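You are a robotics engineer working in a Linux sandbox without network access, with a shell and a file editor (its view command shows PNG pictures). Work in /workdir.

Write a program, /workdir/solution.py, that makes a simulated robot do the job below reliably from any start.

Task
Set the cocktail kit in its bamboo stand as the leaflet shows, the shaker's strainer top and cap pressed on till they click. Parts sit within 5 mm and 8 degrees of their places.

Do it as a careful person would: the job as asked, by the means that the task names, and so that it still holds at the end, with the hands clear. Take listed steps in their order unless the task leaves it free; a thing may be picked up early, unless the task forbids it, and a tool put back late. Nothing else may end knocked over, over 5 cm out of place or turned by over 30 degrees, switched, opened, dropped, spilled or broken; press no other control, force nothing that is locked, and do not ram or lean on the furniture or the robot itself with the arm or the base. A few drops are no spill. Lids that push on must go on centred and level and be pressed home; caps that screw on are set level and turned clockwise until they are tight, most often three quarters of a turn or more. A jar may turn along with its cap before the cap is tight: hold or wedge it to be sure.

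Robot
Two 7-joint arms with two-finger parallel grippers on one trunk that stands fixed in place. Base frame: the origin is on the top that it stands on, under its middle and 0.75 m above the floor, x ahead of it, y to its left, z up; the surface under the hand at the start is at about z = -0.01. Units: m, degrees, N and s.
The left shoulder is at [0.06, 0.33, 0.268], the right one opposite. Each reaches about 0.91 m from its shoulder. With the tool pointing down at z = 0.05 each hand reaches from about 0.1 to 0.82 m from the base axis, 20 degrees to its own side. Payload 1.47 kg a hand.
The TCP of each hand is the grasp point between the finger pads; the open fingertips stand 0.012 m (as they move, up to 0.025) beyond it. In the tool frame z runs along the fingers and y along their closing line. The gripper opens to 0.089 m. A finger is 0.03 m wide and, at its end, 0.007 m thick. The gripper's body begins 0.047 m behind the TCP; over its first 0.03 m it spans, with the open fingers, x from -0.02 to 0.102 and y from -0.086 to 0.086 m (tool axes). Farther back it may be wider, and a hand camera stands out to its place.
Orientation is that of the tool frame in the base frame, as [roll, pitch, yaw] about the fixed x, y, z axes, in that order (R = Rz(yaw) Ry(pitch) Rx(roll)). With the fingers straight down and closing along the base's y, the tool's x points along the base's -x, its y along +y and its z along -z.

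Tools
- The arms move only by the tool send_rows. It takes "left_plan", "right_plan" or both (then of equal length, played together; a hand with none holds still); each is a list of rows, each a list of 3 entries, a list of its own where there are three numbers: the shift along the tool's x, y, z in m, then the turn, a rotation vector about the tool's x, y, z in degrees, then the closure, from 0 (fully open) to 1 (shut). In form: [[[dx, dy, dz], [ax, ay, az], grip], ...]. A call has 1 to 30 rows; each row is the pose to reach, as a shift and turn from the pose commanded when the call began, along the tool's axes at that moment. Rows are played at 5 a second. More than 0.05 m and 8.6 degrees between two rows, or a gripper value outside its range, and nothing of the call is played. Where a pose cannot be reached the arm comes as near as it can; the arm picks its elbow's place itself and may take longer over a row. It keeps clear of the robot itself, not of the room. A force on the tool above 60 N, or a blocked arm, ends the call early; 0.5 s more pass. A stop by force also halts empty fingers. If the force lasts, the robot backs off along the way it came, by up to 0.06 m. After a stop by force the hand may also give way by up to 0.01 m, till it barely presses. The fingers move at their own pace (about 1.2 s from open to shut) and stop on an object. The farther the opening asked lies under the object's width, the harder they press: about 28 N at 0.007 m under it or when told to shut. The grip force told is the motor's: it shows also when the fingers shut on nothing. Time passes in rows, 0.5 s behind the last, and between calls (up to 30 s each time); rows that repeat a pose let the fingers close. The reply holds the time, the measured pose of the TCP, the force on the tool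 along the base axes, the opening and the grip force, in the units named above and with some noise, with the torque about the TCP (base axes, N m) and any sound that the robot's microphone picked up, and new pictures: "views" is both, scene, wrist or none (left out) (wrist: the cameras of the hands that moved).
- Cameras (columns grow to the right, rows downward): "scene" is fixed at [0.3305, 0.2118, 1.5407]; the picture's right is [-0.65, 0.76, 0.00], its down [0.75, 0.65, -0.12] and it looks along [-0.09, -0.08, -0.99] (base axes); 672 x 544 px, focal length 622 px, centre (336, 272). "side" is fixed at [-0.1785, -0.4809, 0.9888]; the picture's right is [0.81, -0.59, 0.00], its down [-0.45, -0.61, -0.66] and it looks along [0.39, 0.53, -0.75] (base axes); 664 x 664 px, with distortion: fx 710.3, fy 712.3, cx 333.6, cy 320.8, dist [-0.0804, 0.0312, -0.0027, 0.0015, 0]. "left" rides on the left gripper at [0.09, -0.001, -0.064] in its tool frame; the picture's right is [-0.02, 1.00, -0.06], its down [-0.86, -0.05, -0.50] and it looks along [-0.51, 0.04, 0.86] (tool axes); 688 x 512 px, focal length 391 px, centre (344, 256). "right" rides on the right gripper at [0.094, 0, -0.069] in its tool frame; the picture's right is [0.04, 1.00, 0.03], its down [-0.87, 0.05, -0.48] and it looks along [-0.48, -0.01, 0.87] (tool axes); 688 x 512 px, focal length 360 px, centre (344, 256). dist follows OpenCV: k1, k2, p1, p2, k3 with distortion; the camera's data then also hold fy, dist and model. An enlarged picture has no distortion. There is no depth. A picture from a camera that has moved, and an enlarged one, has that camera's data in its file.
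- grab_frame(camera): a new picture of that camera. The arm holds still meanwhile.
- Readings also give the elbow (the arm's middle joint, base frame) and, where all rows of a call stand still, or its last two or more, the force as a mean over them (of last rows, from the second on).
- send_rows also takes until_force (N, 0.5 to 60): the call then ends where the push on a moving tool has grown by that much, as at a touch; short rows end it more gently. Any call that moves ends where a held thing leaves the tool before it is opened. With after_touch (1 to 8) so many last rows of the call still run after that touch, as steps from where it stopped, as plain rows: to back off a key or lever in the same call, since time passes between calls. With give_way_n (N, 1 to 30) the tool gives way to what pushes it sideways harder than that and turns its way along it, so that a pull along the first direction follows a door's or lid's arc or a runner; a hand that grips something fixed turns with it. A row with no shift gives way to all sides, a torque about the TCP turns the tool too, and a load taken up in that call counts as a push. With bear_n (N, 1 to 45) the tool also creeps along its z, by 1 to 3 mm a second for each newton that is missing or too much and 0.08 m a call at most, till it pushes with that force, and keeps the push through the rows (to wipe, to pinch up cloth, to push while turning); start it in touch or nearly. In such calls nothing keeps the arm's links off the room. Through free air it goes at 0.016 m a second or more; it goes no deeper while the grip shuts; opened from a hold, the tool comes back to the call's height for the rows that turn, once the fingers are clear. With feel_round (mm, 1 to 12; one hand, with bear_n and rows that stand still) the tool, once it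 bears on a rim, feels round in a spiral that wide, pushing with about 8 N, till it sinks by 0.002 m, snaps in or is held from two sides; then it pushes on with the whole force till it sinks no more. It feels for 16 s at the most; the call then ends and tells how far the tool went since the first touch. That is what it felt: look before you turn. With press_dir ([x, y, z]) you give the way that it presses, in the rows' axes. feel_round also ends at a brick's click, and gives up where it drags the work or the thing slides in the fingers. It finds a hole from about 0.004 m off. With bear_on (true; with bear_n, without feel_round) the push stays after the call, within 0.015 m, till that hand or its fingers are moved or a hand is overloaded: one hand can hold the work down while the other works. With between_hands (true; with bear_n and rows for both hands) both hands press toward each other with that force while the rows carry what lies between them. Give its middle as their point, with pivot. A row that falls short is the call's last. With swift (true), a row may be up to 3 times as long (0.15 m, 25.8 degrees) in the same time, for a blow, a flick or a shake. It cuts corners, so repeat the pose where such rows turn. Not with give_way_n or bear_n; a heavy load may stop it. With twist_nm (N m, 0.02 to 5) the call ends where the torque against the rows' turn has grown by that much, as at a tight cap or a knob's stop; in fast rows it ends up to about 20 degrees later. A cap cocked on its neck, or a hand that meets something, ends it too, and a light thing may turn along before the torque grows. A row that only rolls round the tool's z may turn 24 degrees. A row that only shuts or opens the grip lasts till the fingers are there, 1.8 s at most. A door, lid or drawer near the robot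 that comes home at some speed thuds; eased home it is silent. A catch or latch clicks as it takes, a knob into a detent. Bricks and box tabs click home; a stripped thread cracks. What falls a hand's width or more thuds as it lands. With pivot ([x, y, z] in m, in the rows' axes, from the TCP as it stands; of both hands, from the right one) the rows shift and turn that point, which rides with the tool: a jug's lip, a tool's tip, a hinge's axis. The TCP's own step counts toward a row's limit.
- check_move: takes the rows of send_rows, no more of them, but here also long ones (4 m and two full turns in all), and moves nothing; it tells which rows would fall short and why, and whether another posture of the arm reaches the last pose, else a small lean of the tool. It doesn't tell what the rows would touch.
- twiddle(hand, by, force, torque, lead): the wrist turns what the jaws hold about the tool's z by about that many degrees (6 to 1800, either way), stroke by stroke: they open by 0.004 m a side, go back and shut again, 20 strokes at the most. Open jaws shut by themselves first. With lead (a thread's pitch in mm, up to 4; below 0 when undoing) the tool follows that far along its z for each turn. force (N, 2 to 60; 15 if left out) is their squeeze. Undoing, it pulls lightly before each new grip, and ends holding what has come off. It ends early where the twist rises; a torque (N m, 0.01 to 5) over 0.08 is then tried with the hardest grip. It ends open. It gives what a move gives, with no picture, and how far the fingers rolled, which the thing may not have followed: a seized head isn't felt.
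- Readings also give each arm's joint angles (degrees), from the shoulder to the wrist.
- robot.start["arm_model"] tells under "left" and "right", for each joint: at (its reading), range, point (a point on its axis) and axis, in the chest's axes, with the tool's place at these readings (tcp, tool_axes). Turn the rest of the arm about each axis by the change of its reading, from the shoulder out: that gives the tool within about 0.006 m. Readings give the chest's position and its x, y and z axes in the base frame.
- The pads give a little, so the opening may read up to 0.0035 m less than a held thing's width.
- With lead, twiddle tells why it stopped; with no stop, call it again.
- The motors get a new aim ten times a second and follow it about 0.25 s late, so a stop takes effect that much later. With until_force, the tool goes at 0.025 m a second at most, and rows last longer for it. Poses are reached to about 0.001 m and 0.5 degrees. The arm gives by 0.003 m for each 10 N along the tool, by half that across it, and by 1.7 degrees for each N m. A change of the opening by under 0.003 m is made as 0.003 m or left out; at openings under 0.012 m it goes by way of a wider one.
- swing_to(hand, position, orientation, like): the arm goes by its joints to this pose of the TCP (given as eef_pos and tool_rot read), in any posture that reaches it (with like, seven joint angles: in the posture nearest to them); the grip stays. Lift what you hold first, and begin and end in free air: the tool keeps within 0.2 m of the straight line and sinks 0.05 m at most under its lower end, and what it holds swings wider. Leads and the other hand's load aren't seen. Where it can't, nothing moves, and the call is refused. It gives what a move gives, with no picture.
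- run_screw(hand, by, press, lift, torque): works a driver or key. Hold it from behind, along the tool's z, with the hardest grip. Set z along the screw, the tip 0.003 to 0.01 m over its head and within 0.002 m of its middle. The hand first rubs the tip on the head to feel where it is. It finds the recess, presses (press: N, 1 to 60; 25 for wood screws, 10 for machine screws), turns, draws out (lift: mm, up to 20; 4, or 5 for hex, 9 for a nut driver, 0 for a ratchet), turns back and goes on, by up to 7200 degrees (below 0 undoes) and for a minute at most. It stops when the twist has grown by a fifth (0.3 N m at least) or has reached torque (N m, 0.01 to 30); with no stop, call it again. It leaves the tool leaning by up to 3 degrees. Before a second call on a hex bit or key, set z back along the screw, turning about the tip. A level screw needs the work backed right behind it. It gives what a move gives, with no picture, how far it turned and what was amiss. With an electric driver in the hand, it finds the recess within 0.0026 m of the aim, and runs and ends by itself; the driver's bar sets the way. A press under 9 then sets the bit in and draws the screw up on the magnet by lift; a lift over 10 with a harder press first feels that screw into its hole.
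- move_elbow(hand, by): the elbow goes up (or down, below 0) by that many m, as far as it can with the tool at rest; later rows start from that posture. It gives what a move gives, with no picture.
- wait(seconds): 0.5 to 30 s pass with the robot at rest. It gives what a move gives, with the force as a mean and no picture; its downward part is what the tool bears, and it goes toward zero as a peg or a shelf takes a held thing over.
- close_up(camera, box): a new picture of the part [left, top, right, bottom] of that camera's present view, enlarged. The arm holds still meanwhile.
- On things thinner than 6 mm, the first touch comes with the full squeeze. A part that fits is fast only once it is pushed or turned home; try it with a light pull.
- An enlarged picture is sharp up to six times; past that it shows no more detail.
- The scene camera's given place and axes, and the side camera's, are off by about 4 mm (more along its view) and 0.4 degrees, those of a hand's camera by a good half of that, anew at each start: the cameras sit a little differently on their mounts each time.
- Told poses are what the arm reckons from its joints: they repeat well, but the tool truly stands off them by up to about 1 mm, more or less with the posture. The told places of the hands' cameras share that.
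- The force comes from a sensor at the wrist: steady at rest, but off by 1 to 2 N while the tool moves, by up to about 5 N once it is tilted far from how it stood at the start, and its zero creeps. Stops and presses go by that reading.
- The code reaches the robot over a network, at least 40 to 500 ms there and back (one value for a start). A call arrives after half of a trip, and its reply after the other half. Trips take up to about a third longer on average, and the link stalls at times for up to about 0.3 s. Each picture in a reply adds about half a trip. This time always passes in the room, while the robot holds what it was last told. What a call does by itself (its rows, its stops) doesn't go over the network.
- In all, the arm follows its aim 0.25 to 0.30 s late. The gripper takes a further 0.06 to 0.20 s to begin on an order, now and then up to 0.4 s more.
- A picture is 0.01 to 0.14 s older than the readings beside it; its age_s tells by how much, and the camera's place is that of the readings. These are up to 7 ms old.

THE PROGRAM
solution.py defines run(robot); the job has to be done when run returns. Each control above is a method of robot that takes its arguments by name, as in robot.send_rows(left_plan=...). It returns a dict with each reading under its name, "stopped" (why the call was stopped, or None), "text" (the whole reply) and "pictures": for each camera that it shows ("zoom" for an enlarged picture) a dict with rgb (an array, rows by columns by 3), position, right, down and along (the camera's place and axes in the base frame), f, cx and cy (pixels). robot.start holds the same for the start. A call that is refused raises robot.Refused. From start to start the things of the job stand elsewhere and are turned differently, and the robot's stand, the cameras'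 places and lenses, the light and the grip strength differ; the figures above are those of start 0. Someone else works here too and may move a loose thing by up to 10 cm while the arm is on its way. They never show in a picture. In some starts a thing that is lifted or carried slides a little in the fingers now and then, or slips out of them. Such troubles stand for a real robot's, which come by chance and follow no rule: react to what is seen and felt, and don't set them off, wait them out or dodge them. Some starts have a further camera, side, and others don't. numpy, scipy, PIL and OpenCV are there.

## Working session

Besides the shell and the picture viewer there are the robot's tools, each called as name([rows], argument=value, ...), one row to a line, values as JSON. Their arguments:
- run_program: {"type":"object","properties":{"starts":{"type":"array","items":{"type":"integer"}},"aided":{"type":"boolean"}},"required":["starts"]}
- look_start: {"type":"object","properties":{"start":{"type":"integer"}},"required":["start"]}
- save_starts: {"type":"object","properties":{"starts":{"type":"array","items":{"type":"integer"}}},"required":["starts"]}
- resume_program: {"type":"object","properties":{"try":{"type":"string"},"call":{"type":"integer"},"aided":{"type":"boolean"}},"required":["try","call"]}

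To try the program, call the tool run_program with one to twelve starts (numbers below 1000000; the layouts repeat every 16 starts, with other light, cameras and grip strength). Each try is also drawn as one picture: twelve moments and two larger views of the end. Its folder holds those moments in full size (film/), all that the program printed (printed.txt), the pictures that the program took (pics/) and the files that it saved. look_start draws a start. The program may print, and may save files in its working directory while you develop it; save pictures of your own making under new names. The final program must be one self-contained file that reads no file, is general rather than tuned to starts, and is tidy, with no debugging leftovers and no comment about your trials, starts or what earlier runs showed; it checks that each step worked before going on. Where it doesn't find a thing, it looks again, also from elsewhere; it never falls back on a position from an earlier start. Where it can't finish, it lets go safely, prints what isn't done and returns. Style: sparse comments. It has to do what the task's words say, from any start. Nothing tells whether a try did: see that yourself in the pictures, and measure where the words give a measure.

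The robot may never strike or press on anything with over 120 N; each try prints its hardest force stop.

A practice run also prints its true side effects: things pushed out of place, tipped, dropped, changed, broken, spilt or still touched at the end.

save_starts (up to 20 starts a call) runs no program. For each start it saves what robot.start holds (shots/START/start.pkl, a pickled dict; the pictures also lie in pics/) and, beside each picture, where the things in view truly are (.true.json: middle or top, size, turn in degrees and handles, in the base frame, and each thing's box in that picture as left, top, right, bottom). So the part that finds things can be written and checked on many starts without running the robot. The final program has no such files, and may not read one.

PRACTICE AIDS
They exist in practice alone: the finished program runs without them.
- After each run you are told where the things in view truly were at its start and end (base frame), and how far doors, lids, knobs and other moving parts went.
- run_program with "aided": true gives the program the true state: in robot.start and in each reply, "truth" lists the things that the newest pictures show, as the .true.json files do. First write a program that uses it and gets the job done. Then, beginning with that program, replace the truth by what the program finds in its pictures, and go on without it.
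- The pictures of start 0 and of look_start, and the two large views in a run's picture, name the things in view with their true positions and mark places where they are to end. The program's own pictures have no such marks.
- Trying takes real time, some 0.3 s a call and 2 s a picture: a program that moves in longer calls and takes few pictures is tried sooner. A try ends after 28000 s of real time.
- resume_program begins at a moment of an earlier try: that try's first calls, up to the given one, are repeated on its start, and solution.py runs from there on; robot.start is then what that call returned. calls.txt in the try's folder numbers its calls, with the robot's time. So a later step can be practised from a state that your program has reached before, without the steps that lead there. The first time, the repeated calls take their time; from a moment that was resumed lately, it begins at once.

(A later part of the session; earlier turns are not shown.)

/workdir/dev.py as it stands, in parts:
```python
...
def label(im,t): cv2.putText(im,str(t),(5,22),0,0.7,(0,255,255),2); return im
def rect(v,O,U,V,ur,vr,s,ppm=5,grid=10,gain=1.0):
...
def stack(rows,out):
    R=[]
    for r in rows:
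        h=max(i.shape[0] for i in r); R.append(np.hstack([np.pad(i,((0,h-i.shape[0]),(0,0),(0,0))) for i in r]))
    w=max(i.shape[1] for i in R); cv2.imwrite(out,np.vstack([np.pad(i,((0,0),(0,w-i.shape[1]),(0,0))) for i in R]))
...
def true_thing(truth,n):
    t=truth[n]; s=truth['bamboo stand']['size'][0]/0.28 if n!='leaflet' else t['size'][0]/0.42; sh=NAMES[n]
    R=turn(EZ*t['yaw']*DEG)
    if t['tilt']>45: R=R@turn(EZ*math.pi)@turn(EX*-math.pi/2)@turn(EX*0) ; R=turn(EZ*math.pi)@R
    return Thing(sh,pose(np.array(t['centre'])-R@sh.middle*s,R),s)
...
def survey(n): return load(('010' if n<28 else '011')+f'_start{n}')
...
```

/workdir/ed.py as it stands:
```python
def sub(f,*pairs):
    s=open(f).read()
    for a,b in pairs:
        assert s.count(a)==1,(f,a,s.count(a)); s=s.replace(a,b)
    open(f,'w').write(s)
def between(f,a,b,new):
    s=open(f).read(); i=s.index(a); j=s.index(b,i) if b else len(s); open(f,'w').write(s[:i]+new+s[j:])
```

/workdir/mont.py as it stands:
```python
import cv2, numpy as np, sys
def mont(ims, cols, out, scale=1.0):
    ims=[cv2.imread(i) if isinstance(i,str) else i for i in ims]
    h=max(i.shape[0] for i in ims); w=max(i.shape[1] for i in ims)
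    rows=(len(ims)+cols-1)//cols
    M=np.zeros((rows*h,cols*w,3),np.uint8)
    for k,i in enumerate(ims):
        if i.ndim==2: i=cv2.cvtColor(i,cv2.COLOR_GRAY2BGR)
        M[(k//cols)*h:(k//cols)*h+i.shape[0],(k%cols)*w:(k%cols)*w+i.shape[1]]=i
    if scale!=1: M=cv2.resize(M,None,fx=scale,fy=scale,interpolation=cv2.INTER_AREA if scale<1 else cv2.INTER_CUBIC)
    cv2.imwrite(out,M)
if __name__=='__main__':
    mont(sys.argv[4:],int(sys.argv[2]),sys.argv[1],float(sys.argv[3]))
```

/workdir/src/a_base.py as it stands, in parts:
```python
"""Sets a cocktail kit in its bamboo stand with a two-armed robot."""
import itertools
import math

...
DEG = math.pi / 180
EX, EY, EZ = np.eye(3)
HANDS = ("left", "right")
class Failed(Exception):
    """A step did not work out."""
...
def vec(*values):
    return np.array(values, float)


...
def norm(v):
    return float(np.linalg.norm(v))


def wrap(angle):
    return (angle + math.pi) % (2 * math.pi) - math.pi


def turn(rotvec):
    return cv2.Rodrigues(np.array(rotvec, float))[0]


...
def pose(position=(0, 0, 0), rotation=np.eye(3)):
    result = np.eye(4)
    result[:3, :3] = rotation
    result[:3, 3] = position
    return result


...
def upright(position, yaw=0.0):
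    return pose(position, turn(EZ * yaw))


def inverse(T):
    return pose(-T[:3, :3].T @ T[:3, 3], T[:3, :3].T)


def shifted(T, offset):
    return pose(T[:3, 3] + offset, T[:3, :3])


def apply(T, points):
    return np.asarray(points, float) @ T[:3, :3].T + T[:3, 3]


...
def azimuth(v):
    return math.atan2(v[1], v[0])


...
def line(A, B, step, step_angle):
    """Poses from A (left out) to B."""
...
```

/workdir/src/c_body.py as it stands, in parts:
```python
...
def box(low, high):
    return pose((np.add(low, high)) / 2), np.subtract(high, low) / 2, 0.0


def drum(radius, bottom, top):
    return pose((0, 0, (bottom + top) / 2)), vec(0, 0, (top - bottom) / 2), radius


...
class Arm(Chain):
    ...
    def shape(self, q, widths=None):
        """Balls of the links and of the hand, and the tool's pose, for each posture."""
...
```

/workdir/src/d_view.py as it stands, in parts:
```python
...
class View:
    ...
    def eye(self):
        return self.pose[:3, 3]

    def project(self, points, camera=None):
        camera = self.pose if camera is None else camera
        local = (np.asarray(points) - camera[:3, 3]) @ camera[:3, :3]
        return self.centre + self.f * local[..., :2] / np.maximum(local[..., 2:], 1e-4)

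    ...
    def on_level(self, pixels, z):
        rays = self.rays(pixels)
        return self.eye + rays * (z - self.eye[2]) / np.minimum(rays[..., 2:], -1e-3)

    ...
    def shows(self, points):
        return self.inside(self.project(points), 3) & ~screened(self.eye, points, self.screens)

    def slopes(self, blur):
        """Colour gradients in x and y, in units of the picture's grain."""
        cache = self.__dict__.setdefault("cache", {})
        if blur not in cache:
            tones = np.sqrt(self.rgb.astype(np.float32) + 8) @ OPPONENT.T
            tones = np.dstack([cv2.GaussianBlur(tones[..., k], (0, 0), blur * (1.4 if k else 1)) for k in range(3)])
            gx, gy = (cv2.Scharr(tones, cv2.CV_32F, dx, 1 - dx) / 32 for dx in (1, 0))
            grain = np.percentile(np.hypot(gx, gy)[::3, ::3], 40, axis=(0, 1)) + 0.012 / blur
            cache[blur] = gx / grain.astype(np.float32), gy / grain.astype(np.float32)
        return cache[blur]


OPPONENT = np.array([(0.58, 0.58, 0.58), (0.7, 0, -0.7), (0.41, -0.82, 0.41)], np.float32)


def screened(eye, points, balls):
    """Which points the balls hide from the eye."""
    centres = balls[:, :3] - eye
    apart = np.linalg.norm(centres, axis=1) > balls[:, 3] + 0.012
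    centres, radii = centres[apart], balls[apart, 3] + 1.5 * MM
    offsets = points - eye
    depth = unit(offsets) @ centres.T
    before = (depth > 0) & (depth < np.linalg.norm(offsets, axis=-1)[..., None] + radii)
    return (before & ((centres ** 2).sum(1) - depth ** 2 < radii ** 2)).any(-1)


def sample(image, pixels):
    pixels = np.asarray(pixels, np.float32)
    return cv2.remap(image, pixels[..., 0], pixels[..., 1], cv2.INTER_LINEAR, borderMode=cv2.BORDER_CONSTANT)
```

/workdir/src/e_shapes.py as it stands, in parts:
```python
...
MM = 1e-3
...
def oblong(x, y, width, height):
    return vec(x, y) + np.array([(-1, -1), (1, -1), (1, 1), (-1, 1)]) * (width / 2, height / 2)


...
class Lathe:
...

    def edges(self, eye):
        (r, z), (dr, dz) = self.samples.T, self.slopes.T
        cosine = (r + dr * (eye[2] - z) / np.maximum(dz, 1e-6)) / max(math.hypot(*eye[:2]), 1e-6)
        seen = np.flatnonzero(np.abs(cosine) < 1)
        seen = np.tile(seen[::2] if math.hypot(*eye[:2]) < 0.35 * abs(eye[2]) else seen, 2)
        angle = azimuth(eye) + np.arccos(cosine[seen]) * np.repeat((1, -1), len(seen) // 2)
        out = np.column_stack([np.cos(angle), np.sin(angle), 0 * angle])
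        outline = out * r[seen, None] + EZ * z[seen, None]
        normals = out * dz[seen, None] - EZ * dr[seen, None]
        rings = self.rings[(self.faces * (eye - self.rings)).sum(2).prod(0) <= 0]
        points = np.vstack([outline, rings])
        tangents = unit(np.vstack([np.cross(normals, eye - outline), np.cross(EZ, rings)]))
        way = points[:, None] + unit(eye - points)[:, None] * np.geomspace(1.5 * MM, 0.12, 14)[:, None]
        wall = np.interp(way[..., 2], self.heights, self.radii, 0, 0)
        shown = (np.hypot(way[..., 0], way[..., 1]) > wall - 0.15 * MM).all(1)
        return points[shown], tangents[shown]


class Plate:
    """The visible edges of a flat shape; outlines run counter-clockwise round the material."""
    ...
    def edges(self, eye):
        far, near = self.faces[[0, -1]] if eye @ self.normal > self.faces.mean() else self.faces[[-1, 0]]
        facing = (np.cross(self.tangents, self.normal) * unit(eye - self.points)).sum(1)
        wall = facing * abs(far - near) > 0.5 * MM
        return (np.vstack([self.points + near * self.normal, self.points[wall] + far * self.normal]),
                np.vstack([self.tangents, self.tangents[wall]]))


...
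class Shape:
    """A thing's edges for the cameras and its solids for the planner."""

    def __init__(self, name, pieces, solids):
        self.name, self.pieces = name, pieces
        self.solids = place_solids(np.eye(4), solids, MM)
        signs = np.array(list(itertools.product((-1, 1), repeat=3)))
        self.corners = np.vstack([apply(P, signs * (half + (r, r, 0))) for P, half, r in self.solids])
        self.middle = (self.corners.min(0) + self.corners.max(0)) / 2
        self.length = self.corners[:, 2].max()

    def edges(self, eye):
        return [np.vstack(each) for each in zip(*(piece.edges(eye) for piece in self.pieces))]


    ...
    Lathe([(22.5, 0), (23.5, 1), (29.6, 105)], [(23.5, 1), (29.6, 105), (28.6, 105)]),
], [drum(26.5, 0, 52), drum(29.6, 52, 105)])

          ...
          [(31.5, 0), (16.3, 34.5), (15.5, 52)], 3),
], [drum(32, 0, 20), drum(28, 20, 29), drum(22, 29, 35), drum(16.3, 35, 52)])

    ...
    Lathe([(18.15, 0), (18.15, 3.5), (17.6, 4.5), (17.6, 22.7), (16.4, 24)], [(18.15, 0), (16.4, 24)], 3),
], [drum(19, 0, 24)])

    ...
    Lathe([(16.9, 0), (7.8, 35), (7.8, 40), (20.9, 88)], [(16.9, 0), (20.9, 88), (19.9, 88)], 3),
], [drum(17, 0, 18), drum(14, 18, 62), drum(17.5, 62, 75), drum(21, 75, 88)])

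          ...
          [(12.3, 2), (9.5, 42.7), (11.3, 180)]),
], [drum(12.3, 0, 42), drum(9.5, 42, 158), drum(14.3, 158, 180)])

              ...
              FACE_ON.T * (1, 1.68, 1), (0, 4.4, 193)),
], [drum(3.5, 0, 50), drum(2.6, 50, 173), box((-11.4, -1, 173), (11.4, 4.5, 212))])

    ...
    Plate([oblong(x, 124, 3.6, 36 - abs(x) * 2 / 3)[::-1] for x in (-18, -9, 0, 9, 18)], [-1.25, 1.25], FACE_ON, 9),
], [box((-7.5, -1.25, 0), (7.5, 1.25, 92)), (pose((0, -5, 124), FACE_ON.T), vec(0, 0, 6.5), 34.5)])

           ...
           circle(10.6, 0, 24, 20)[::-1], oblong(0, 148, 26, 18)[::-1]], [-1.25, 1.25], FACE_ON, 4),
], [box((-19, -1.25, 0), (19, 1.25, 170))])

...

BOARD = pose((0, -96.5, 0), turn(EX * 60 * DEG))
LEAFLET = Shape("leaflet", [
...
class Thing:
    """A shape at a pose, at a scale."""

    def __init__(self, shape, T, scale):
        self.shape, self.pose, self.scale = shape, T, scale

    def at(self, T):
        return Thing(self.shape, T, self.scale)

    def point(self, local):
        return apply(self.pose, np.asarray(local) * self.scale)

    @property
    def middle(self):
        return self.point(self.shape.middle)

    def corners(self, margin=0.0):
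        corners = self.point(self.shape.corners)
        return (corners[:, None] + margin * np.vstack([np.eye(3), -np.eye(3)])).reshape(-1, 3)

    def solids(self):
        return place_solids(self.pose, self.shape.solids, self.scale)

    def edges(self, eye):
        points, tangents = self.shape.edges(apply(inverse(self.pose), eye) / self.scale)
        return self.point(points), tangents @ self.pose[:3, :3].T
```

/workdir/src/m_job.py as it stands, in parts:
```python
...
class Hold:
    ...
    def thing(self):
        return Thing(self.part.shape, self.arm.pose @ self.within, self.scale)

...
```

View /workdir/v/a.png

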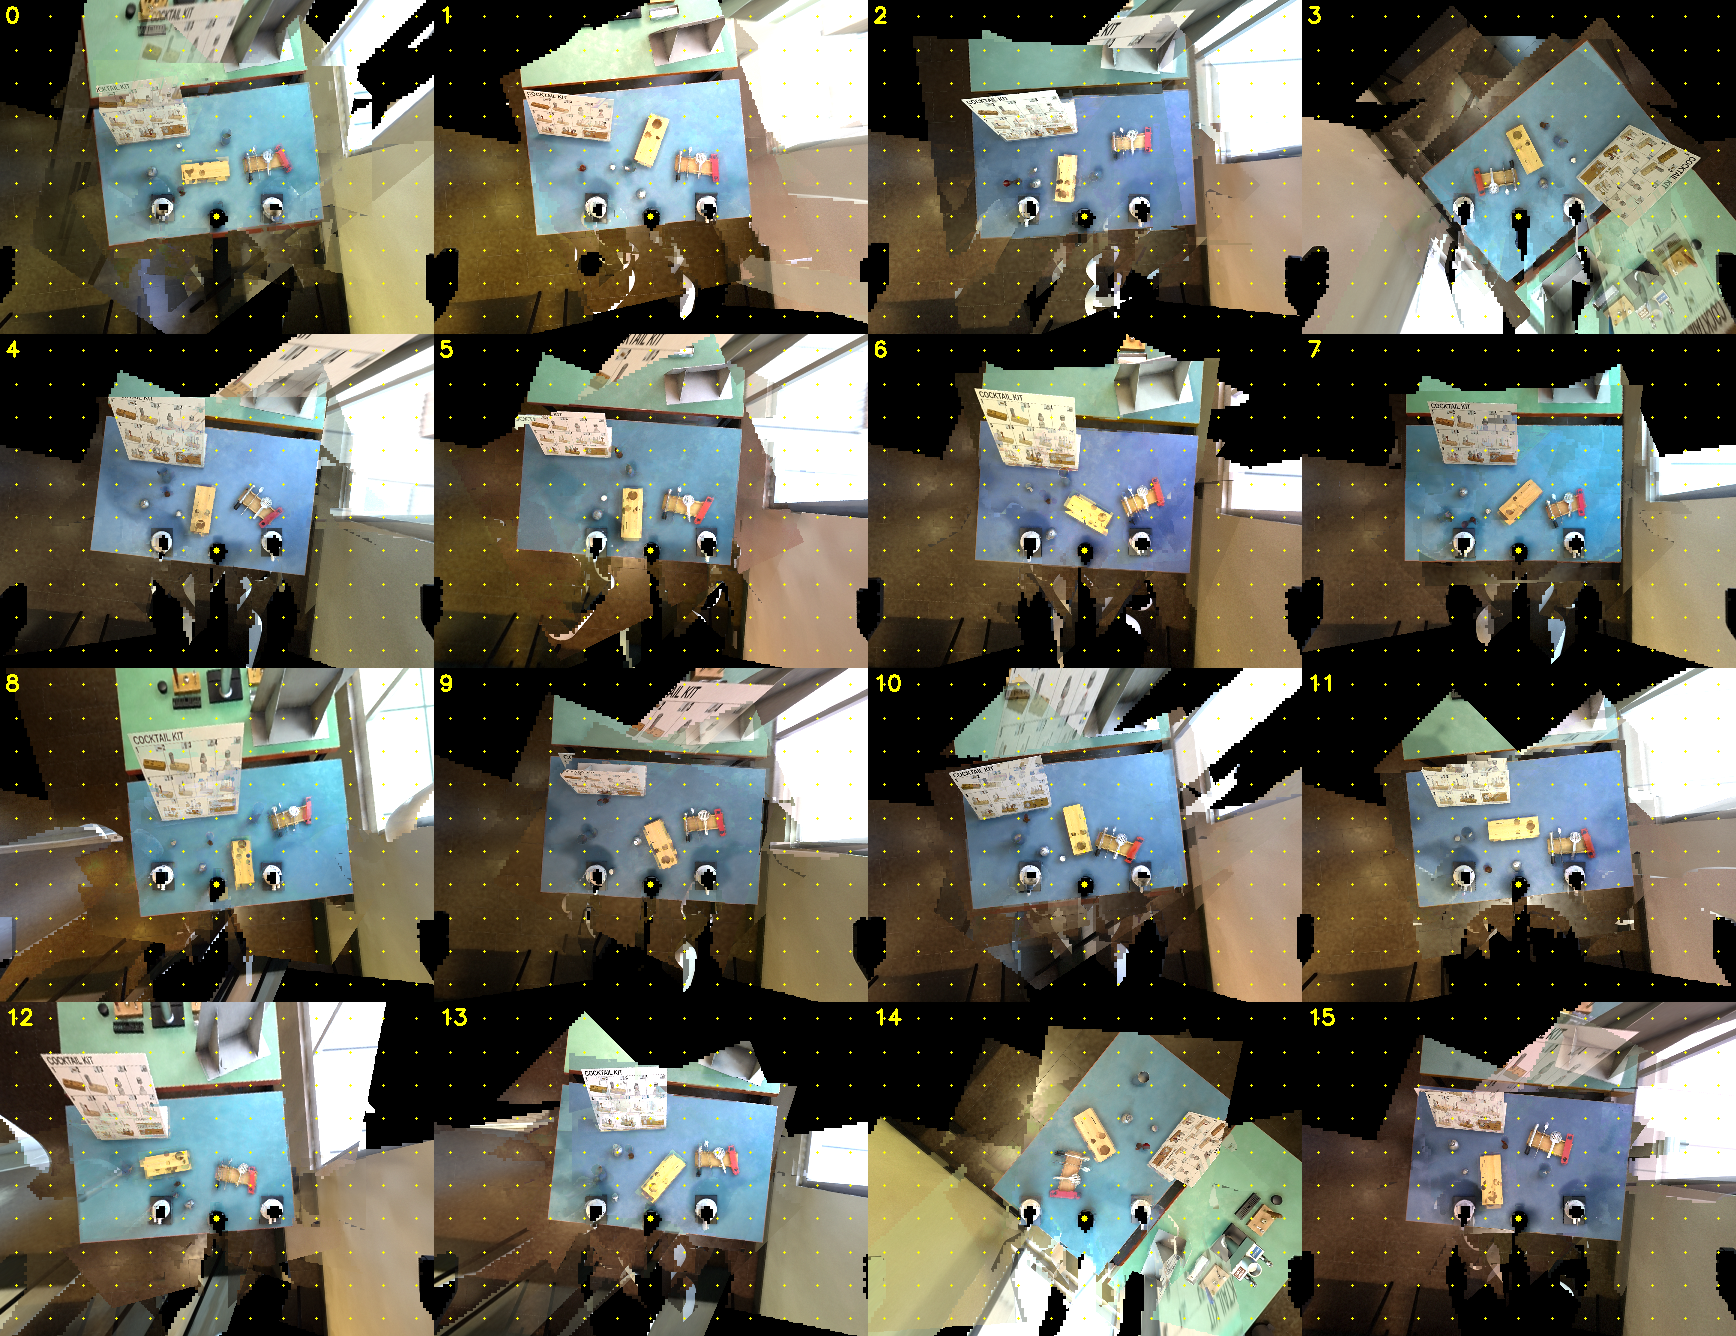

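```bash
cd /workdir && cat > src/i_find.py <<'E'


# ---------------------------------------------------------- finding things

def grid(low, high, step, z):
    x, y = (np.arange(a, b, step) for a, b in zip(low[:2], high[:2]))
    return np.stack(np.broadcast_arrays(x[:, None], y, z), -1)


def find_table(views, floor):
    """The pose and the half sides of the table top: the patch of one colour ahead of the robot."""
    cells = grid((-0.7, -1.3), (1.4, 1.3), 0.015, floor)
    ahead = np.linalg.norm(cells - (0.35, 0, floor), axis=2) < 0.4
    votes = np.zeros(cells.shape[:2])
    for camera in {view.camera for view in views}:
        own = [view for view in views if view.camera == camera]
        seen = np.array([view.shows(cells) for view in own])
        tints = np.array([np.log(sample(cv2.blur(view.rgb, (5, 5)), view.project(cells)) + 12.0) @ OPPONENT[1:].T
                          for view in own])
        if own[0].eye[2] > 0.4 and (seen & ahead).any():
            usual = np.median(tints[seen & ahead], axis=0)
            votes += (seen * np.sign(0.22 - np.linalg.norm(tints - usual, axis=3))).sum(0)
    patches, _ = ndimage.label(ndimage.binary_opening(votes > 0, iterations=2))
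    if not patches.any():
        raise Failed("the table was not seen")
    top = cells[np.isin(patches, patches[ahead]) & (patches > 0)]
    middle, sides, angle = cv2.minAreaRect(top[:, :2].astype(np.float32))
    return upright((*middle, floor), (angle + 90 * (sides[0] < sides[1])) * DEG), np.sort(sides)[::-1] / 2
E
cat > /tmp/a.py <<'E'
from dev import *
ims=[]
for n in range(16,32):
    truth,L=survey(n); t0=time.time()
    T,h=find_table([v for t,v in L if t=='over' or t=='first' and v.camera not in HANDS],-0.005)
    lf=apply(inverse(T),truth['leaflet']['centre'])
    if lf[0]>0: T=T@upright((0,0,0),math.pi); lf=apply(inverse(T),truth['leaflet']['centre'])
    print(n,T[:2,3],round(azimuth(T[:3,0])/DEG),2*h,'leaf',lf[:2],round(time.time()-t0,1))
    if n in (22,28,30,19):
        v=[v for t,v in L if t=='first' and v.camera==('left' if n in(19,30) else 'right')][0]
        im=rect(v,T[:3,3]-EZ*0.745,T[:3,0],T[:3,1],(400,1400),(-600,600),1,ppm=.4,grid=0,gain=3)
        for u in range(400,1400,100): cv2.putText(im,str(u//100),(int((u-400)*.4),15),0,.4,(0,255,255)); cv2.line(im,(int((u-400)*.4),200),(int((u-400)*.4),260),(0,255,0))
        ims.append(im)
stack([ims],'v/a.png')
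E
./py /tmp/a.py
```

```text
16 [0.3418 0.0563] -83 [1.2889 0.8734] leaf [-0.3121  0.2506] 0.2
17 [0.3678 0.0796] -85 [1.2915 0.842 ] leaf [-0.3488  0.2328] 0.2
18 [0.3331 0.0107] -86 [1.3092 0.8466] leaf [-0.2312  0.265 ] 0.2
19 [ 0.3175 -0.172 ] 130 [1.306  0.8412] leaf [-0.3137  0.253 ] 0.2
20 [0.343 0.067] -97 [1.3    0.8303] leaf [-0.2557  0.2561] 0.2
21 [0.3863 0.132 ] -95 [1.2877 0.8355] leaf [-0.3277  0.2464] 0.2
22 [0.3219 0.0199] -93 [1.23   0.8202] leaf [-0.2445  0.2622] 0.2
23 [0.3575 0.125 ] -90 [1.11  0.795] leaf [-0.107   0.2665] 0.2
24 [ 0.2835 -0.1321] -83 [1.2855 0.8219] leaf [-0.2242  0.2542] 0.2
25 [ 0.3433 -0.0194] -94 [1.294  0.8374] leaf [-0.2701  0.2744] 0.2
26 [0.3283 0.0717] -83 [1.2906 0.8197] leaf [-0.3418  0.2463] 0.2
27 [ 0.3634 -0.0019] -84 [1.297  0.8642] leaf [-0.2528  0.2449] 0.2
28 [0.3244 0.2069] -86 [1.2858 0.8177] leaf [-0.2611  0.2693] 0.2
29 [ 0.3554 -0.0722] -96 [1.2976 0.8539] leaf [-0.2114  0.2445] 0.2
30 [ 0.423  -0.1869] 141 [1.3048 0.8504] leaf [-0.2329  0.2863] 0.2
31 [ 0.3974 -0.3845] -73 [2.2187 1.094 ] leaf [-0.5714  0.4106] 0.2
```

View /workdir/v/a.png

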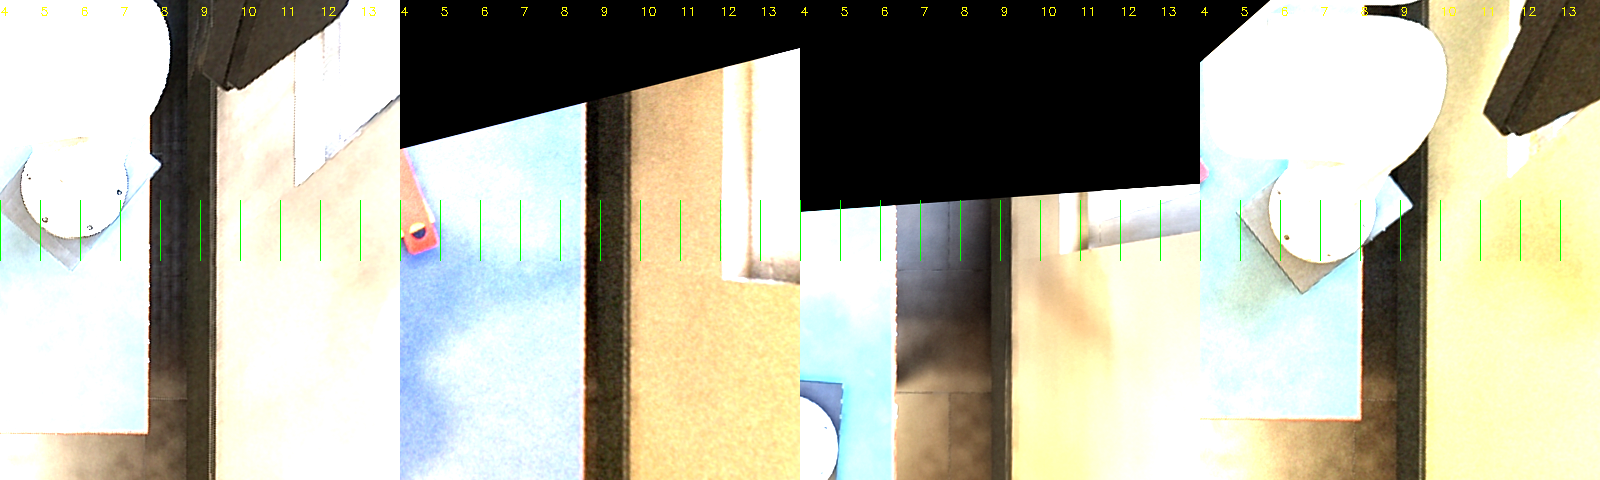

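```bash
cd /workdir && cat > src/i_find.py <<'E'


# ---------------------------------------------------------- finding things

BINS = 8


class Traces:
    """How well some views agree on level edges, by place and direction, on a grid over the table."""

    def __init__(self, views, area, step, floor):
        self.low, self.step = area.min(0)[:2], step
        x, y = (np.arange(a, b, step) for a, b in zip(self.low, area.max(0)))
        self.cells = np.stack(np.broadcast_arrays(x[:, None], y, floor), -1)
        self.views = [view for view in views if view.eye[2] > floor + 0.2]
        few = self.cells[1::3, 1::3] + 0.02 * EZ
        witnesses = sum(view.shows(few).astype(np.float32) for view in self.views)
        self.witnesses = cv2.resize(witnesses, (len(y), len(x))) + 0.7
        self.levels = {}

    def level(self, k):
        if k not in self.levels:
            total = np.zeros((BINS, *self.witnesses.shape), np.float32)
            for view in self.views:
                pixels, runs, strength = view.edgels
                points, ahead = (view.on_level(p, k * self.step)[:, :2] for p in (pixels, pixels + runs))
                bins = np.floor(np.arctan2(*(ahead - points).T[::-1]) * BINS / math.pi).astype(int)
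                i, j = np.round((points - self.low) / self.step).astype(int).T
                on = (i >= 0) & (j >= 0) & (i < total.shape[1]) & (j < total.shape[2])
                marks = np.zeros_like(total)
                marks[(bins[on, None] + (0, 1)) % BINS, i[on, None], j[on, None]] = strength[on, None]
                for sheet, mark in zip(total, marks):
                    wide = np.maximum(mark, 0.75 * cv2.dilate(mark, None))
                    sheet += wide - 0.7 * cv2.blur(wide, (15, 15))
            self.levels[k] = total / self.witnesses
        return self.levels[k]

    def match(self, thing, yaws):
        """For each cell, how well the thing's outline fits with its middle there, and at which yaw."""
        points, tangents = thing.edges(thing.middle + vec(0.01, 0, 1))
        flat = np.flatnonzero(np.abs(tangents[:, 2]) < 0.5)
        flat = flat[np.linspace(0, len(flat) - 1, 64).astype(int)]
        arms, angles = points[flat] - thing.middle, np.arctan2(tangents[flat, 1], tangents[flat, 0])
        sheets = [self.level(round(z / self.step)) for z in points[flat, 2]]
        rows, columns = self.witnesses.shape
        best, best_yaw = np.zeros((2, rows, columns), np.float32)
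        for yaw in yaws:
            total = np.zeros_like(best)
            offsets = np.round(arms @ turn(EZ * yaw).T / self.step).astype(int)
            bins = np.round((angles + yaw) * BINS / math.pi).astype(int) % BINS
            for sheet, (i, j, _), b in zip(sheets, offsets, bins):
                if abs(i) < rows and abs(j) < columns:
                    total[max(-i, 0):rows - i, max(-j, 0):columns - j] += sheet[b, max(i, 0):rows + i, max(j, 0):columns + j]
            best_yaw[total > best] = yaw
            best = np.maximum(best, total)
        return best / len(flat), best_yaw

    def guesses(self, thing, count, allowed):
        """The likeliest places for a thing that rests as this one does, each with its merit."""
        radius = np.linalg.norm((thing.corners() - thing.middle)[:, :2], axis=1).max()
        turns = 1 if thing.is_round else math.ceil(4 * radius / self.step)
        merit, yaws = self.match(thing, np.arange(turns) * 2 * math.pi / turns)
        peaks = np.argwhere((merit == ndimage.maximum_filter(merit, 7)) & (merit > 0.05))
        peaks = peaks[allowed(self.cells[tuple(peaks.T)] * (1, 1, 0) + thing.middle * EZ)]
        centred = shifted(thing.pose, -thing.middle * (1, 1, 0))
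        return [(merit[i, j], thing.at(upright(self.cells[i, j] * (1, 1, 0), yaws[i, j]) @ centred))
                for i, j in peaks[np.argsort(-merit[tuple(peaks.T)])[:count]]]
E
cat > /tmp/p.py <<'E'
from ed import *
sub('src/a_base.py',('import itertools\n','import functools\nimport itertools\n'))
sub('src/d_view.py',('''        return cache[blur]
''','''        return cache[blur]

    @functools.cached_property
    def edgels(self):
        """The pixels on edges, with each edge's direction and strength, the strongest last."""
        gx, gy = self.slopes(0.7)
        a, b = (cv2.GaussianBlur(m.sum(2), (0, 0), 0.6) for m in (gx * gx - gy * gy, 2 * gx * gy))
        power = np.hypot(a, b)
        rows, columns = np.nonzero(power > 14)
        angle = np.arctan2(b[rows, columns], a[rows, columns]) / 2
        across, pixels = np.column_stack([np.cos(angle), np.sin(angle)]), np.column_stack([columns, rows])
        own, before, behind = (ndimage.map_coordinates(power, (pixels + k * across).T[::-1], order=1) for k in (0, -1, 1))
        ridge = np.flatnonzero((own > before) & (own >= behind))
        ridge = ridge[np.argsort(own[ridge])]
        return pixels[ridge], across[ridge, ::-1] * (1, -1), own[ridge] / (own[ridge] + 30)
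'''))
sub('src/e_shapes.py',('''    def __init__(self, name, pieces, solids):
        self.name, self.pieces = name, pieces
''','''    def __init__(self, name, pieces, solids, stances=((0, 0),)):
        self.name, self.pieces, self.stances = name, pieces, stances
'''),('''    """A thing's edges for the cameras and its solids for the planner."""''','''    """A thing's edges for the cameras and its solids for the planner.

    stances are the ways it can rest, the usual one first: its tilt in degrees and the height of its origin.
    """'''),
('drum(29.6, 52, 105)])','drum(29.6, 52, 105)], [(0, 0), (-86.6, 23.5), (180, 105)])'),
('drum(16.3, 35, 52)])','drum(16.3, 35, 52)], [(0, 0), (-112, 34), (180, 52)])'),
('[drum(19, 0, 24)])','[drum(19, 0, 24)], [(0, 0), (-90, 19), (180, 24)])'),
('drum(21, 75, 88)])','drum(21, 75, 88)], [(0, 0), (-87.4, 17), (180, 88)])'),
('drum(14.3, 158, 180)])','drum(14.3, 158, 180)], [(-90, 23.5), (-89.3, 12.3)])'),
('(11.4, 4.5, 212))])','(11.4, 4.5, 212))],\n    [(-90, 16.6), (-90, 3.5), (90, 16.6), (90, 3.5)])'),
('vec(0, 0, 6.5), 34.5)])','vec(0, 0, 6.5), 34.5)],\n    [(-90, 15.3), (-90, 1.3), (85, 13), (84, 1.3)])'),
('(19, 1.25, 170))])','(19, 1.25, 170))], [(-90, 15.3), (-90, 1.3)])'),
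('''BOARD = pose(''','''TABLE = Shape("table", [Plate([oblong(0, 0, 1300, 800)], [0], spacing=30)], [box((-650, -400, -30), (650, 400, 0))])

BOARD = pose('''),
('''    def corners(self, margin=0.0):''','''    @property
    def is_round(self):
        """Whether it looks alike from all sides as it stands."""
        return isinstance(self.shape.pieces[-1], Lathe) and abs(self.pose[2, 2]) > 0.9

    def corners(self, margin=0.0):'''),
('''    def edges(self, eye):
        return [np.vstack(each) for each in zip(*(piece.edges(eye) for piece in self.pieces))]
''','''    def edges(self, eye):
        return [np.vstack(each) for each in zip(*(piece.edges(eye) for piece in self.pieces))]

    def resting(self, floor, scale):
        return [Thing(self, pose(EZ * (floor + height * MM * scale), turn(EX * tilt * DEG)), scale)
                for tilt, height in self.stances]
'''))
E
./py /tmp/p.py
cat > exp/t10.py <<'E'
from dev import *
AREA=np.array([(-0.55,-1.15,0),(1.25,1.15,0)])
def err(a,b): return '%4.0f/%3.0f'%(norm((a.middle-b.middle)[:2])*1e3,abs(wrap(azimuth(a.pose[:3,0])-azimuth(b.pose[:3,0])))/DEG)
for n in map(int,sys.argv[1:]):
    truth,L=survey(n); t0=time.time()
    V=[v for t,v in L if t=='over' or t=='first' and v.camera not in HANDS]
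    any_=lambda p:np.ones(len(p),bool)
    g=Traces(V,AREA,0.02,-0.005).guesses(TABLE.resting(-0.005,1)[0],3,any_)
    print(n,'table',[(round(float(m),2),t.middle[:2].round(2).tolist(),round(azimuth(t.pose[:3,0])/DEG)%180) for m,t in g],round(time.time()-t0,1))
    tab=g[0][1]; on=lambda p:(np.abs(apply(inverse(tab.pose),p)[:,:2])<(.65,.4)).all(1)
    for name,step in (('leaflet',0.012),('bamboo stand',0.007)):
        tr=Traces(V,tab.corners(0.05),step,-0.005); tt=true_thing(truth,name)
        g=sorted((x for s in (.93,1,1.07) for x in tr.guesses(tt.shape.resting(-0.005,s)[0],2,on)),key=lambda x:-x[0])
        print('   ',name[:7],round(tt.scale,2),' | '.join('%.2f %.2f %s'%(m,t.scale,err(t,tt)) for m,t in g[:5]),round(time.time()-t0,1))
E
./py exp/t10.py $(seq 16 31)
```

```text
16 table [(0.57, [0.31, 0.07], 96), (0.42, [0.41, 0.07], 99), (0.42, [0.29, 0.29], 99)] 0.4
    leaflet 1.03 0.66 0.93  659/104 | 0.64 1.00  667/106 | 0.64 0.93  812/173 | 0.63 1.07  642/ 95 | 0.60 1.00  657/ 28 0.7
    bamboo  0.98 0.93 0.93  352/103 | 0.84 1.00  363/ 97 | 0.83 1.00  352/118 | 0.77 0.93  199/ 84 | 0.67 1.07  296/ 93 1.0
17 table [(0.52, [0.35, 0.09], 96), (0.37, [0.33, 0.27], 95), (0.36, [0.37, -0.13], 95)] 0.4
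    leaflet 1.0 0.75 0.93  638/ 62 | 0.70 1.00  629/ 61 | 0.65 1.00  750/116 | 0.65 1.07  752/117 | 0.65 1.07  672/ 73 0.7
    bamboo  1.01 0.77 0.93  372/ 40 | 0.72 0.93  407/ 40 | 0.72 1.00  373/ 10 | 0.69 1.00  400/ 39 | 0.64 1.07  439/ 95 0.9
18 table [(0.57, [0.31, 0.01], 93), (0.41, [0.35, -0.51], 84), (0.38, [0.43, -0.57], 101)] 0.3
    leaflet 1.01 0.79 0.93  762/178 | 0.74 0.93  523/ 64 | 0.73 1.00  686/ 56 | 0.73 1.00  566/ 91 | 0.73 1.07  765/176 0.6
    bamboo  0.93 0.82 0.93  310/160 | 0.77 0.93  329/ 22 | 0.73 1.00  342/  8 | 0.72 1.00  332/ 25 | 0.72 1.07  195/155 0.9
19 table [(0.55, [0.33, -0.17], 129), (0.34, [0.31, -0.49], 32), (0.33, [-0.55, -0.49], 12)] 0.3
    leaflet 1.07 1.02 0.93  784/134 | 0.87 1.00  784/143 | 0.86 1.00  847/143 | 0.85 1.07  847/143 | 0.82 0.93  590/ 53 0.7
    bamboo  0.97 1.07 0.93  489/ 29 | 1.06 0.93  501/157 | 1.02 1.00  488/145 | 1.00 1.07  529/161 | 0.92 1.07  494/161 1.1
20 table [(0.58, [0.33, 0.07], 85), (0.4, [0.29, -0.31], 84), (0.4, [0.37, 0.33], 84)] 0.3
    leaflet 1.06 0.73 1.00  635/ 89 | 0.72 1.07  635/ 86 | 0.72 0.93  641/ 82 | 0.68 0.93  615/  2 | 0.57 1.00  590/ 61 0.7
    bamboo  0.98 0.95 0.93  317/ 13 | 0.94 0.93  184/173 | 0.86 1.00  203/173 | 0.84 1.00  177/173 | 0.73 1.07  165/161 1.0
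21 table [(0.56, [0.37, 0.13], 86), (0.42, [0.35, -0.27], 91), (0.38, [0.11, -0.11], 179)] 0.3
    leaflet 0.94 0.64 0.93  788/105 | 0.63 1.07  795/103 | 0.62 1.00  804/106 | 0.62 1.00  754/ 83 | 0.58 0.93  689/ 61 0.7
    bamboo  1.04 0.81 0.93  180/ 13 | 0.81 0.93  285/160 | 0.76 1.00  159/ 33 | 0.72 1.00  173/  4 | 0.68 1.07  194/ 50 1.0
22 table [(0.49, [0.31, -0.01], 86), (0.4, [0.41, -0.01], 85), (0.38, [0.29, -0.29], 86)] 0.3
    leaflet 1.05 0.72 1.07  572/  3 | 0.71 0.93  605/  5 | 0.63 1.00  632/ 20 | 0.63 1.00  586/  2 | 0.63 0.93  629/ 98 0.7
    bamboo  0.96 0.89 0.93  280/ 33 | 0.82 1.00  287/ 35 | 0.77 0.93  293/ 96 | 0.76 1.00  309/ 60 | 0.71 1.07  288/ 29 1.0
23 table [(0.58, [0.35, 0.03], 89), (0.44, [0.35, -0.29], 89), (0.38, [0.35, 0.27], 89)] 0.4
    leaflet 1.03 0.67 0.93  765/165 | 0.60 0.93  568/ 12 | 0.59 1.00  772/167 | 0.58 1.07  782/169 | 0.55 1.00  555/  8 0.7
    bamboo  0.94 0.73 0.93  310/165 | 0.70 0.93  332/112 | 0.67 1.00  341/107 | 0.65 1.00  303/ 67 | 0.64 1.07  354/ 76 0.9
24 table [(0.52, [0.29, -0.13], 95), (0.4, [0.29, -0.31], 96), (0.36, [0.49, 0.15], 5)] 0.3
    leaflet 1.08 0.77 0.93  441/ 88 | 0.71 0.93  469/117 | 0.70 1.00  456/ 90 | 0.69 1.07  460/ 93 | 0.64 1.07  470/119 0.7
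    bamboo  0.94 0.99 0.93  238/163 | 0.97 1.00  238/164 | 0.92 1.07  247/170 | 0.86 0.93  198/ 21 | 0.79 1.07  141/ 11 1.0
25 table [(0.56, [0.33, -0.01], 87), (0.38, [0.11, -0.01], 0), (0.38, [0.31, -0.29], 87)] 0.3
    leaflet 0.97 0.77 0.93  615/  1 | 0.74 1.00  611/  1 | 0.74 0.93  651/ 94 | 0.73 1.07  630/ 85 | 0.71 1.00  619/  1 0.7
    bamboo  0.97 0.87 0.93  331/133 | 0.83 0.93  328/159 | 0.73 1.00  325/180 | 0.71 1.00  332/ 31 | 0.67 1.07  321/ 15 0.9
26 table [(0.51, [0.35, 0.07], 94), (0.36, [0.37, -0.25], 93), (0.35, [0.37, -0.09], 93)] 0.3
    leaflet 1.04 0.71 1.00  665/106 | 0.70 0.93  699/123 | 0.66 1.07  660/108 | 0.65 1.00  718/129 | 0.60 0.93  533/ 15 0.7
    bamboo  1.0 0.89 0.93  244/178 | 0.86 1.00  261/165 | 0.83 0.93  331/165 | 0.81 1.07  256/161 | 0.76 1.00  247/162 0.9
27 table [(0.6, [0.33, -0.01], 95), (0.44, [0.19, -0.01], 93), (0.39, [0.37, -0.25], 95)] 0.3
    leaflet 1.03 0.87 0.93  615/100 | 0.87 0.93  649/ 95 | 0.83 1.00  655/ 93 | 0.80 1.07  615/ 91 | 0.68 1.00  474/ 19 0.7
    bamboo  1.04 0.98 0.93  406/ 78 | 0.91 1.00  410/113 | 0.84 0.93  342/ 86 | 0.77 1.00  255/111 | 0.69 1.07  336/ 77 0.9
28 table [(0.56, [0.31, 0.21], 95), (0.39, [0.33, 0.03], 95), (0.39, [0.29, 0.39], 96)] 0.3
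    leaflet 0.98 0.69 0.93  754/103 | 0.68 1.00  730/ 96 | 0.66 1.07  757/106 | 0.62 1.00  792/123 | 0.57 0.93  888/167 0.7
    bamboo  0.96 0.90 0.93  496/108 | 0.84 0.93  510/ 72 | 0.79 1.00  515/ 70 | 0.73 1.00  399/ 79 | 0.71 1.07  514/ 68 0.9
29 table [(0.63, [0.33, -0.07], 84), (0.41, [0.31, -0.31], 84), (0.4, [0.35, 0.09], 85)] 0.3
    leaflet 0.94 0.85 0.93  576/ 99 | 0.80 1.00  580/106 | 0.78 1.07  569/ 99 | 0.64 0.93  549/  4 | 0.63 1.00  572/  9 0.7
    bamboo  1.01 1.03 0.93  305/ 71 | 0.98 1.00  304/ 73 | 0.87 0.93  261/156 | 0.81 1.00  177/142 | 0.78 1.07  304/ 71 0.9
30 table [(0.5, [0.43, -0.17], 142), (0.35, [0.29, -0.05], 142), (0.32, [0.03, -0.71], 126)] 0.3
    leaflet 0.93 0.86 0.93  846/142 | 0.80 0.93  628/ 45 | 0.80 1.00  846/147 | 0.78 1.00  578/ 33 | 0.77 1.07  871/142 0.7
    bamboo  1.08 1.04 0.93  563/130 | 1.03 0.93  587/ 21 | 0.96 1.07  572/ 22 | 0.95 1.00  601/ 22 | 0.94 1.00  568/ 47 1.1
31 table [(0.51, [0.33, -0.01], 85), (0.41, [0.35, -0.25], 93), (0.35, [0.45, -0.19], 102)] 0.3
    leaflet 0.96 0.70 0.93  656/ 91 | 0.69 0.93  588/ 67 | 0.68 1.00  645/ 89 | 0.66 1.00  572/ 56 | 0.64 1.07  645/ 86 0.7
    bamboo  1.05 0.95 0.93  348/  6 | 0.84 0.93  301/161 | 0.82 1.00  331/ 20 | 0.75 1.00  195/156 | 0.74 1.07  331/ 18 1.0
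```

```bash
cd /workdir && cat > /tmp/p.py <<'E'
from ed import *
between('src/i_find.py','    def __init__(self, views, area','    def match(','''    def __init__(self, views, area, step, hiding=()):
        self.low, self.step = area.min(0)[:2], step
        x, y = (np.arange(a, b, step) for a, b in zip(self.low, area.max(0)))
        self.cells = np.stack(np.broadcast_arrays(x[:, None], y, 0), -1)
        self.masks = {view: view.free.copy() for view in views if view.eye[2] > 0.2}
        for (view, mask), thing in itertools.product(self.masks.items(), hiding):
            outline = np.clip(view.project(thing.edges(view.eye)[0]), -1e4, 1e4)
            cv2.fillConvexPoly(mask, cv2.convexHull(outline.astype(np.int32)), 0)
        self.levels = {}

    def level(self, k):
        if k not in self.levels:
            total = np.zeros((BINS, *self.cells.shape[:2]), np.float32)
            witnesses = np.ones_like(total[0])
            for view, mask in self.masks.items():
                pixels, runs, strength = view.edgels
                points, ahead = (view.on_level(p, k * self.step)[:, :2] for p in (pixels, pixels + runs))
                bins = np.floor(np.arctan2(*(ahead - points).T[::-1]) * BINS / math.pi).astype(int)
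                i, j = np.round((points - self.low) / self.step).astype(int).T
                on = (i >= 0) & (j >= 0) & (i < total.shape[1]) & (j < total.shape[2])
                marks = np.zeros_like(total)
                marks[(bins[on, None] + (0, 1)) % BINS, i[on, None], j[on, None]] = strength[on, None]
                seen = sample(cv2.erode(mask, None, iterations=2), view.project(self.cells + k * self.step * EZ))
                witnesses += seen
                for sheet, mark in zip(total, marks):
                    wide = np.maximum(mark, 0.75 * cv2.dilate(mark, None))
                    sheet += seen * (wide - 0.7 * cv2.blur(wide, (15, 15)))
            self.levels[k] = total / witnesses
        return self.levels[k]

''')
sub('src/i_find.py',('self.witnesses.shape','self.cells.shape[:2]'),('self.cells[tuple(peaks.T)] * (1, 1, 0)','self.cells[tuple(peaks.T)]'),('self.cells[i, j] * (1, 1, 0)','self.cells[i, j]'))
sub('src/d_view.py',('''    @functools.cached_property
    def edgels''','''    @functools.cached_property
    def free(self):
        """A mask of the pixels in which the robot does not hide the table."""
        pixels = np.dstack(np.meshgrid(*(np.arange(2, side, 4) for side in self.size)))
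        shown = ~screened(self.eye, self.on_level(pixels, 0.02), self.screens)
        return cv2.resize(shown.astype(np.uint8), self.rgb.shape[1::-1])

    @functools.cached_property
    def edgels'''))
sub('exp/t10.py',('0.02,-0.005)','0.02)'),('step,-0.005)','step)'),("    print(n,'table',[(round(float(m),2),t.middle[:2].round(2).tolist(),round(azimuth(t.pose[:3,0])/DEG)%180) for m,t in g],round(time.time()-t0,1))","    print(n,'table %.2f %.2f'%(g[0][0],g[1][0]))"),('g[:5]','g[:4]'))
E
./py /tmp/p.py; ./py exp/t10.py $(seq 16 31)
```

```text
16 table 0.41 0.28
    leaflet 1.03 0.40 0.93  922/ 93 | 0.40 1.00  906/ 92 | 0.40 0.93  899/ 93 | 0.40 1.00  883/ 92 1.0
    bamboo  0.98 0.49 1.00    4/  2 | 0.47 0.93    4/  1 | 0.39 1.07    4/  0 | 0.24 0.93  315/  1 1.3
17 table 0.35 0.24
    leaflet 1.0 0.36 1.00    7/  1 | 0.33 0.93    7/  8 | 0.33 1.07   10/  1 | 0.30 1.07  139/169 1.0
    bamboo  1.01 0.55 1.00    5/  1 | 0.47 0.93    5/  0 | 0.44 1.07    3/  1 | 0.25 1.00   50/179 1.3
18 table 0.41 0.27
    leaflet 1.01 0.39 1.00   18/  1 | 0.36 0.93   20/  0 | 0.35 1.07    6/  2 | 0.33 0.93  961/ 84 1.0
    bamboo  0.93 0.51 0.93    2/  0 | 0.46 1.00    2/  0 | 0.32 1.07    7/  0 | 0.23 0.93  299/106 1.3
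19 table 0.41 0.24
    leaflet 1.07 0.32 1.00  197/180 | 0.31 0.93  185/178 | 0.31 0.93  319/ 95 | 0.31 1.07  202/177 1.1
    bamboo  0.97 0.50 1.00    5/  0 | 0.49 0.93    5/  2 | 0.43 1.07    5/  2 | 0.26 0.93  441/ 78 1.5
20 table 0.38 0.25
    leaflet 1.06 0.40 1.07    3/  1 | 0.35 1.00    3/  1 | 0.34 0.93    3/  3 | 0.33 0.93  365/ 91 1.1
    bamboo  0.98 0.60 1.00    3/  1 | 0.54 0.93    3/  0 | 0.45 1.07    3/  1 | 0.25 1.00   45/177 1.3
21 table 0.40 0.26
    leaflet 0.94 0.36 0.93  303/ 90 | 0.36 0.93    4/  2 | 0.36 1.00  361/ 93 | 0.36 1.00  326/ 93 1.0
    bamboo  1.04 0.56 1.00    3/  0 | 0.52 1.07    3/  0 | 0.43 0.93    3/  0 | 0.25 1.00  522/104 1.3
22 table 0.34 0.25
    leaflet 1.05 0.37 0.93  285/ 88 | 0.34 1.07    8/  1 | 0.34 1.00  300/ 91 | 0.34 1.00  273/ 91 1.0
    bamboo  0.96 0.48 0.93    4/  2 | 0.48 1.00    4/  2 | 0.36 1.07    8/  2 | 0.24 1.00  485/ 27 1.3
23 table 0.40 0.28
    leaflet 1.03 0.41 1.00   12/  1 | 0.35 0.93   21/  3 | 0.34 1.07   12/  0 | 0.34 1.07  363/ 91 0.9
    bamboo  0.94 0.52 0.93    5/  1 | 0.48 1.00    3/  1 | 0.31 1.07    3/  1 | 0.23 0.93  420/134 1.1
24 table 0.40 0.29
    leaflet 1.08 0.42 1.07   10/  3 | 0.40 1.00   27/  2 | 0.39 0.93   22/  1 | 0.28 0.93  266/176 0.9
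    bamboo  0.94 0.51 0.93    2/  2 | 0.47 1.00    6/  1 | 0.36 1.07    2/  1 | 0.24 0.93   44/176 1.2
25 table 0.42 0.25
    leaflet 0.97 0.40 1.00  356/ 92 | 0.39 0.93  333/ 94 | 0.39 0.93  510/ 89 | 0.39 1.00  431/ 92 0.9
    bamboo  0.97 0.53 0.93    3/  1 | 0.52 1.00    3/  2 | 0.43 1.07    7/  0 | 0.24 0.93   48/ 30 1.1
26 table 0.37 0.23
    leaflet 1.04 0.35 1.00  350/ 96 | 0.34 0.93  403/ 94 | 0.34 0.93  327/ 94 | 0.34 1.00   15/  4 1.0
    bamboo  1.0 0.49 1.00    4/  1 | 0.45 0.93    4/  0 | 0.39 1.07    4/  2 | 0.24 0.93   45/169 1.2
27 table 0.39 0.25
    leaflet 1.03 0.36 0.93  864/ 92 | 0.36 0.93  837/ 92 | 0.35 1.00   11/  1 | 0.34 1.00  852/ 92 0.8
    bamboo  1.04 0.57 1.00    3/  1 | 0.53 1.07    7/  1 | 0.42 0.93    3/  3 | 0.27 0.93  242/  3 1.1
28 table 0.41 0.28
    leaflet 0.98 0.37 1.00    5/  1 | 0.35 0.93   16/  0 | 0.28 1.07    5/  2 | 0.27 0.93  791/ 99 0.8
    bamboo  0.96 0.43 1.00    6/  0 | 0.43 0.93    4/  1 | 0.30 1.07    6/  2 | 0.19 0.93  412/ 15 1.1
29 table 0.41 0.25
    leaflet 0.94 0.41 0.93    8/  1 | 0.40 1.00    4/  0 | 0.39 0.93  772/ 83 | 0.38 1.00  788/ 79 0.8
    bamboo  1.01 0.56 1.00    2/  1 | 0.49 0.93    2/  0 | 0.48 1.07    5/  1 | 0.23 1.00  369/131 1.1
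30 table 0.36 0.28
    leaflet 0.93 0.34 1.07  423/ 90 | 0.34 1.00  506/ 91 | 0.34 0.93   16/  1 | 0.34 1.00  411/ 91 0.9
    bamboo  1.08 0.48 1.07    2/  1 | 0.44 1.00    2/  1 | 0.34 0.93    5/  3 | 0.24 0.93  437/112 1.3
31 table 0.36 0.23
    leaflet 0.96 0.35 0.93    2/  3 | 0.32 1.00   14/  1 | 0.30 1.07  430/177 | 0.30 0.93  967/ 91 0.8
    bamboo  1.05 0.52 1.00    5/  1 | 0.50 1.07    5/  1 | 0.39 0.93    8/  1 | 0.24 1.00   49/177 1.0
```

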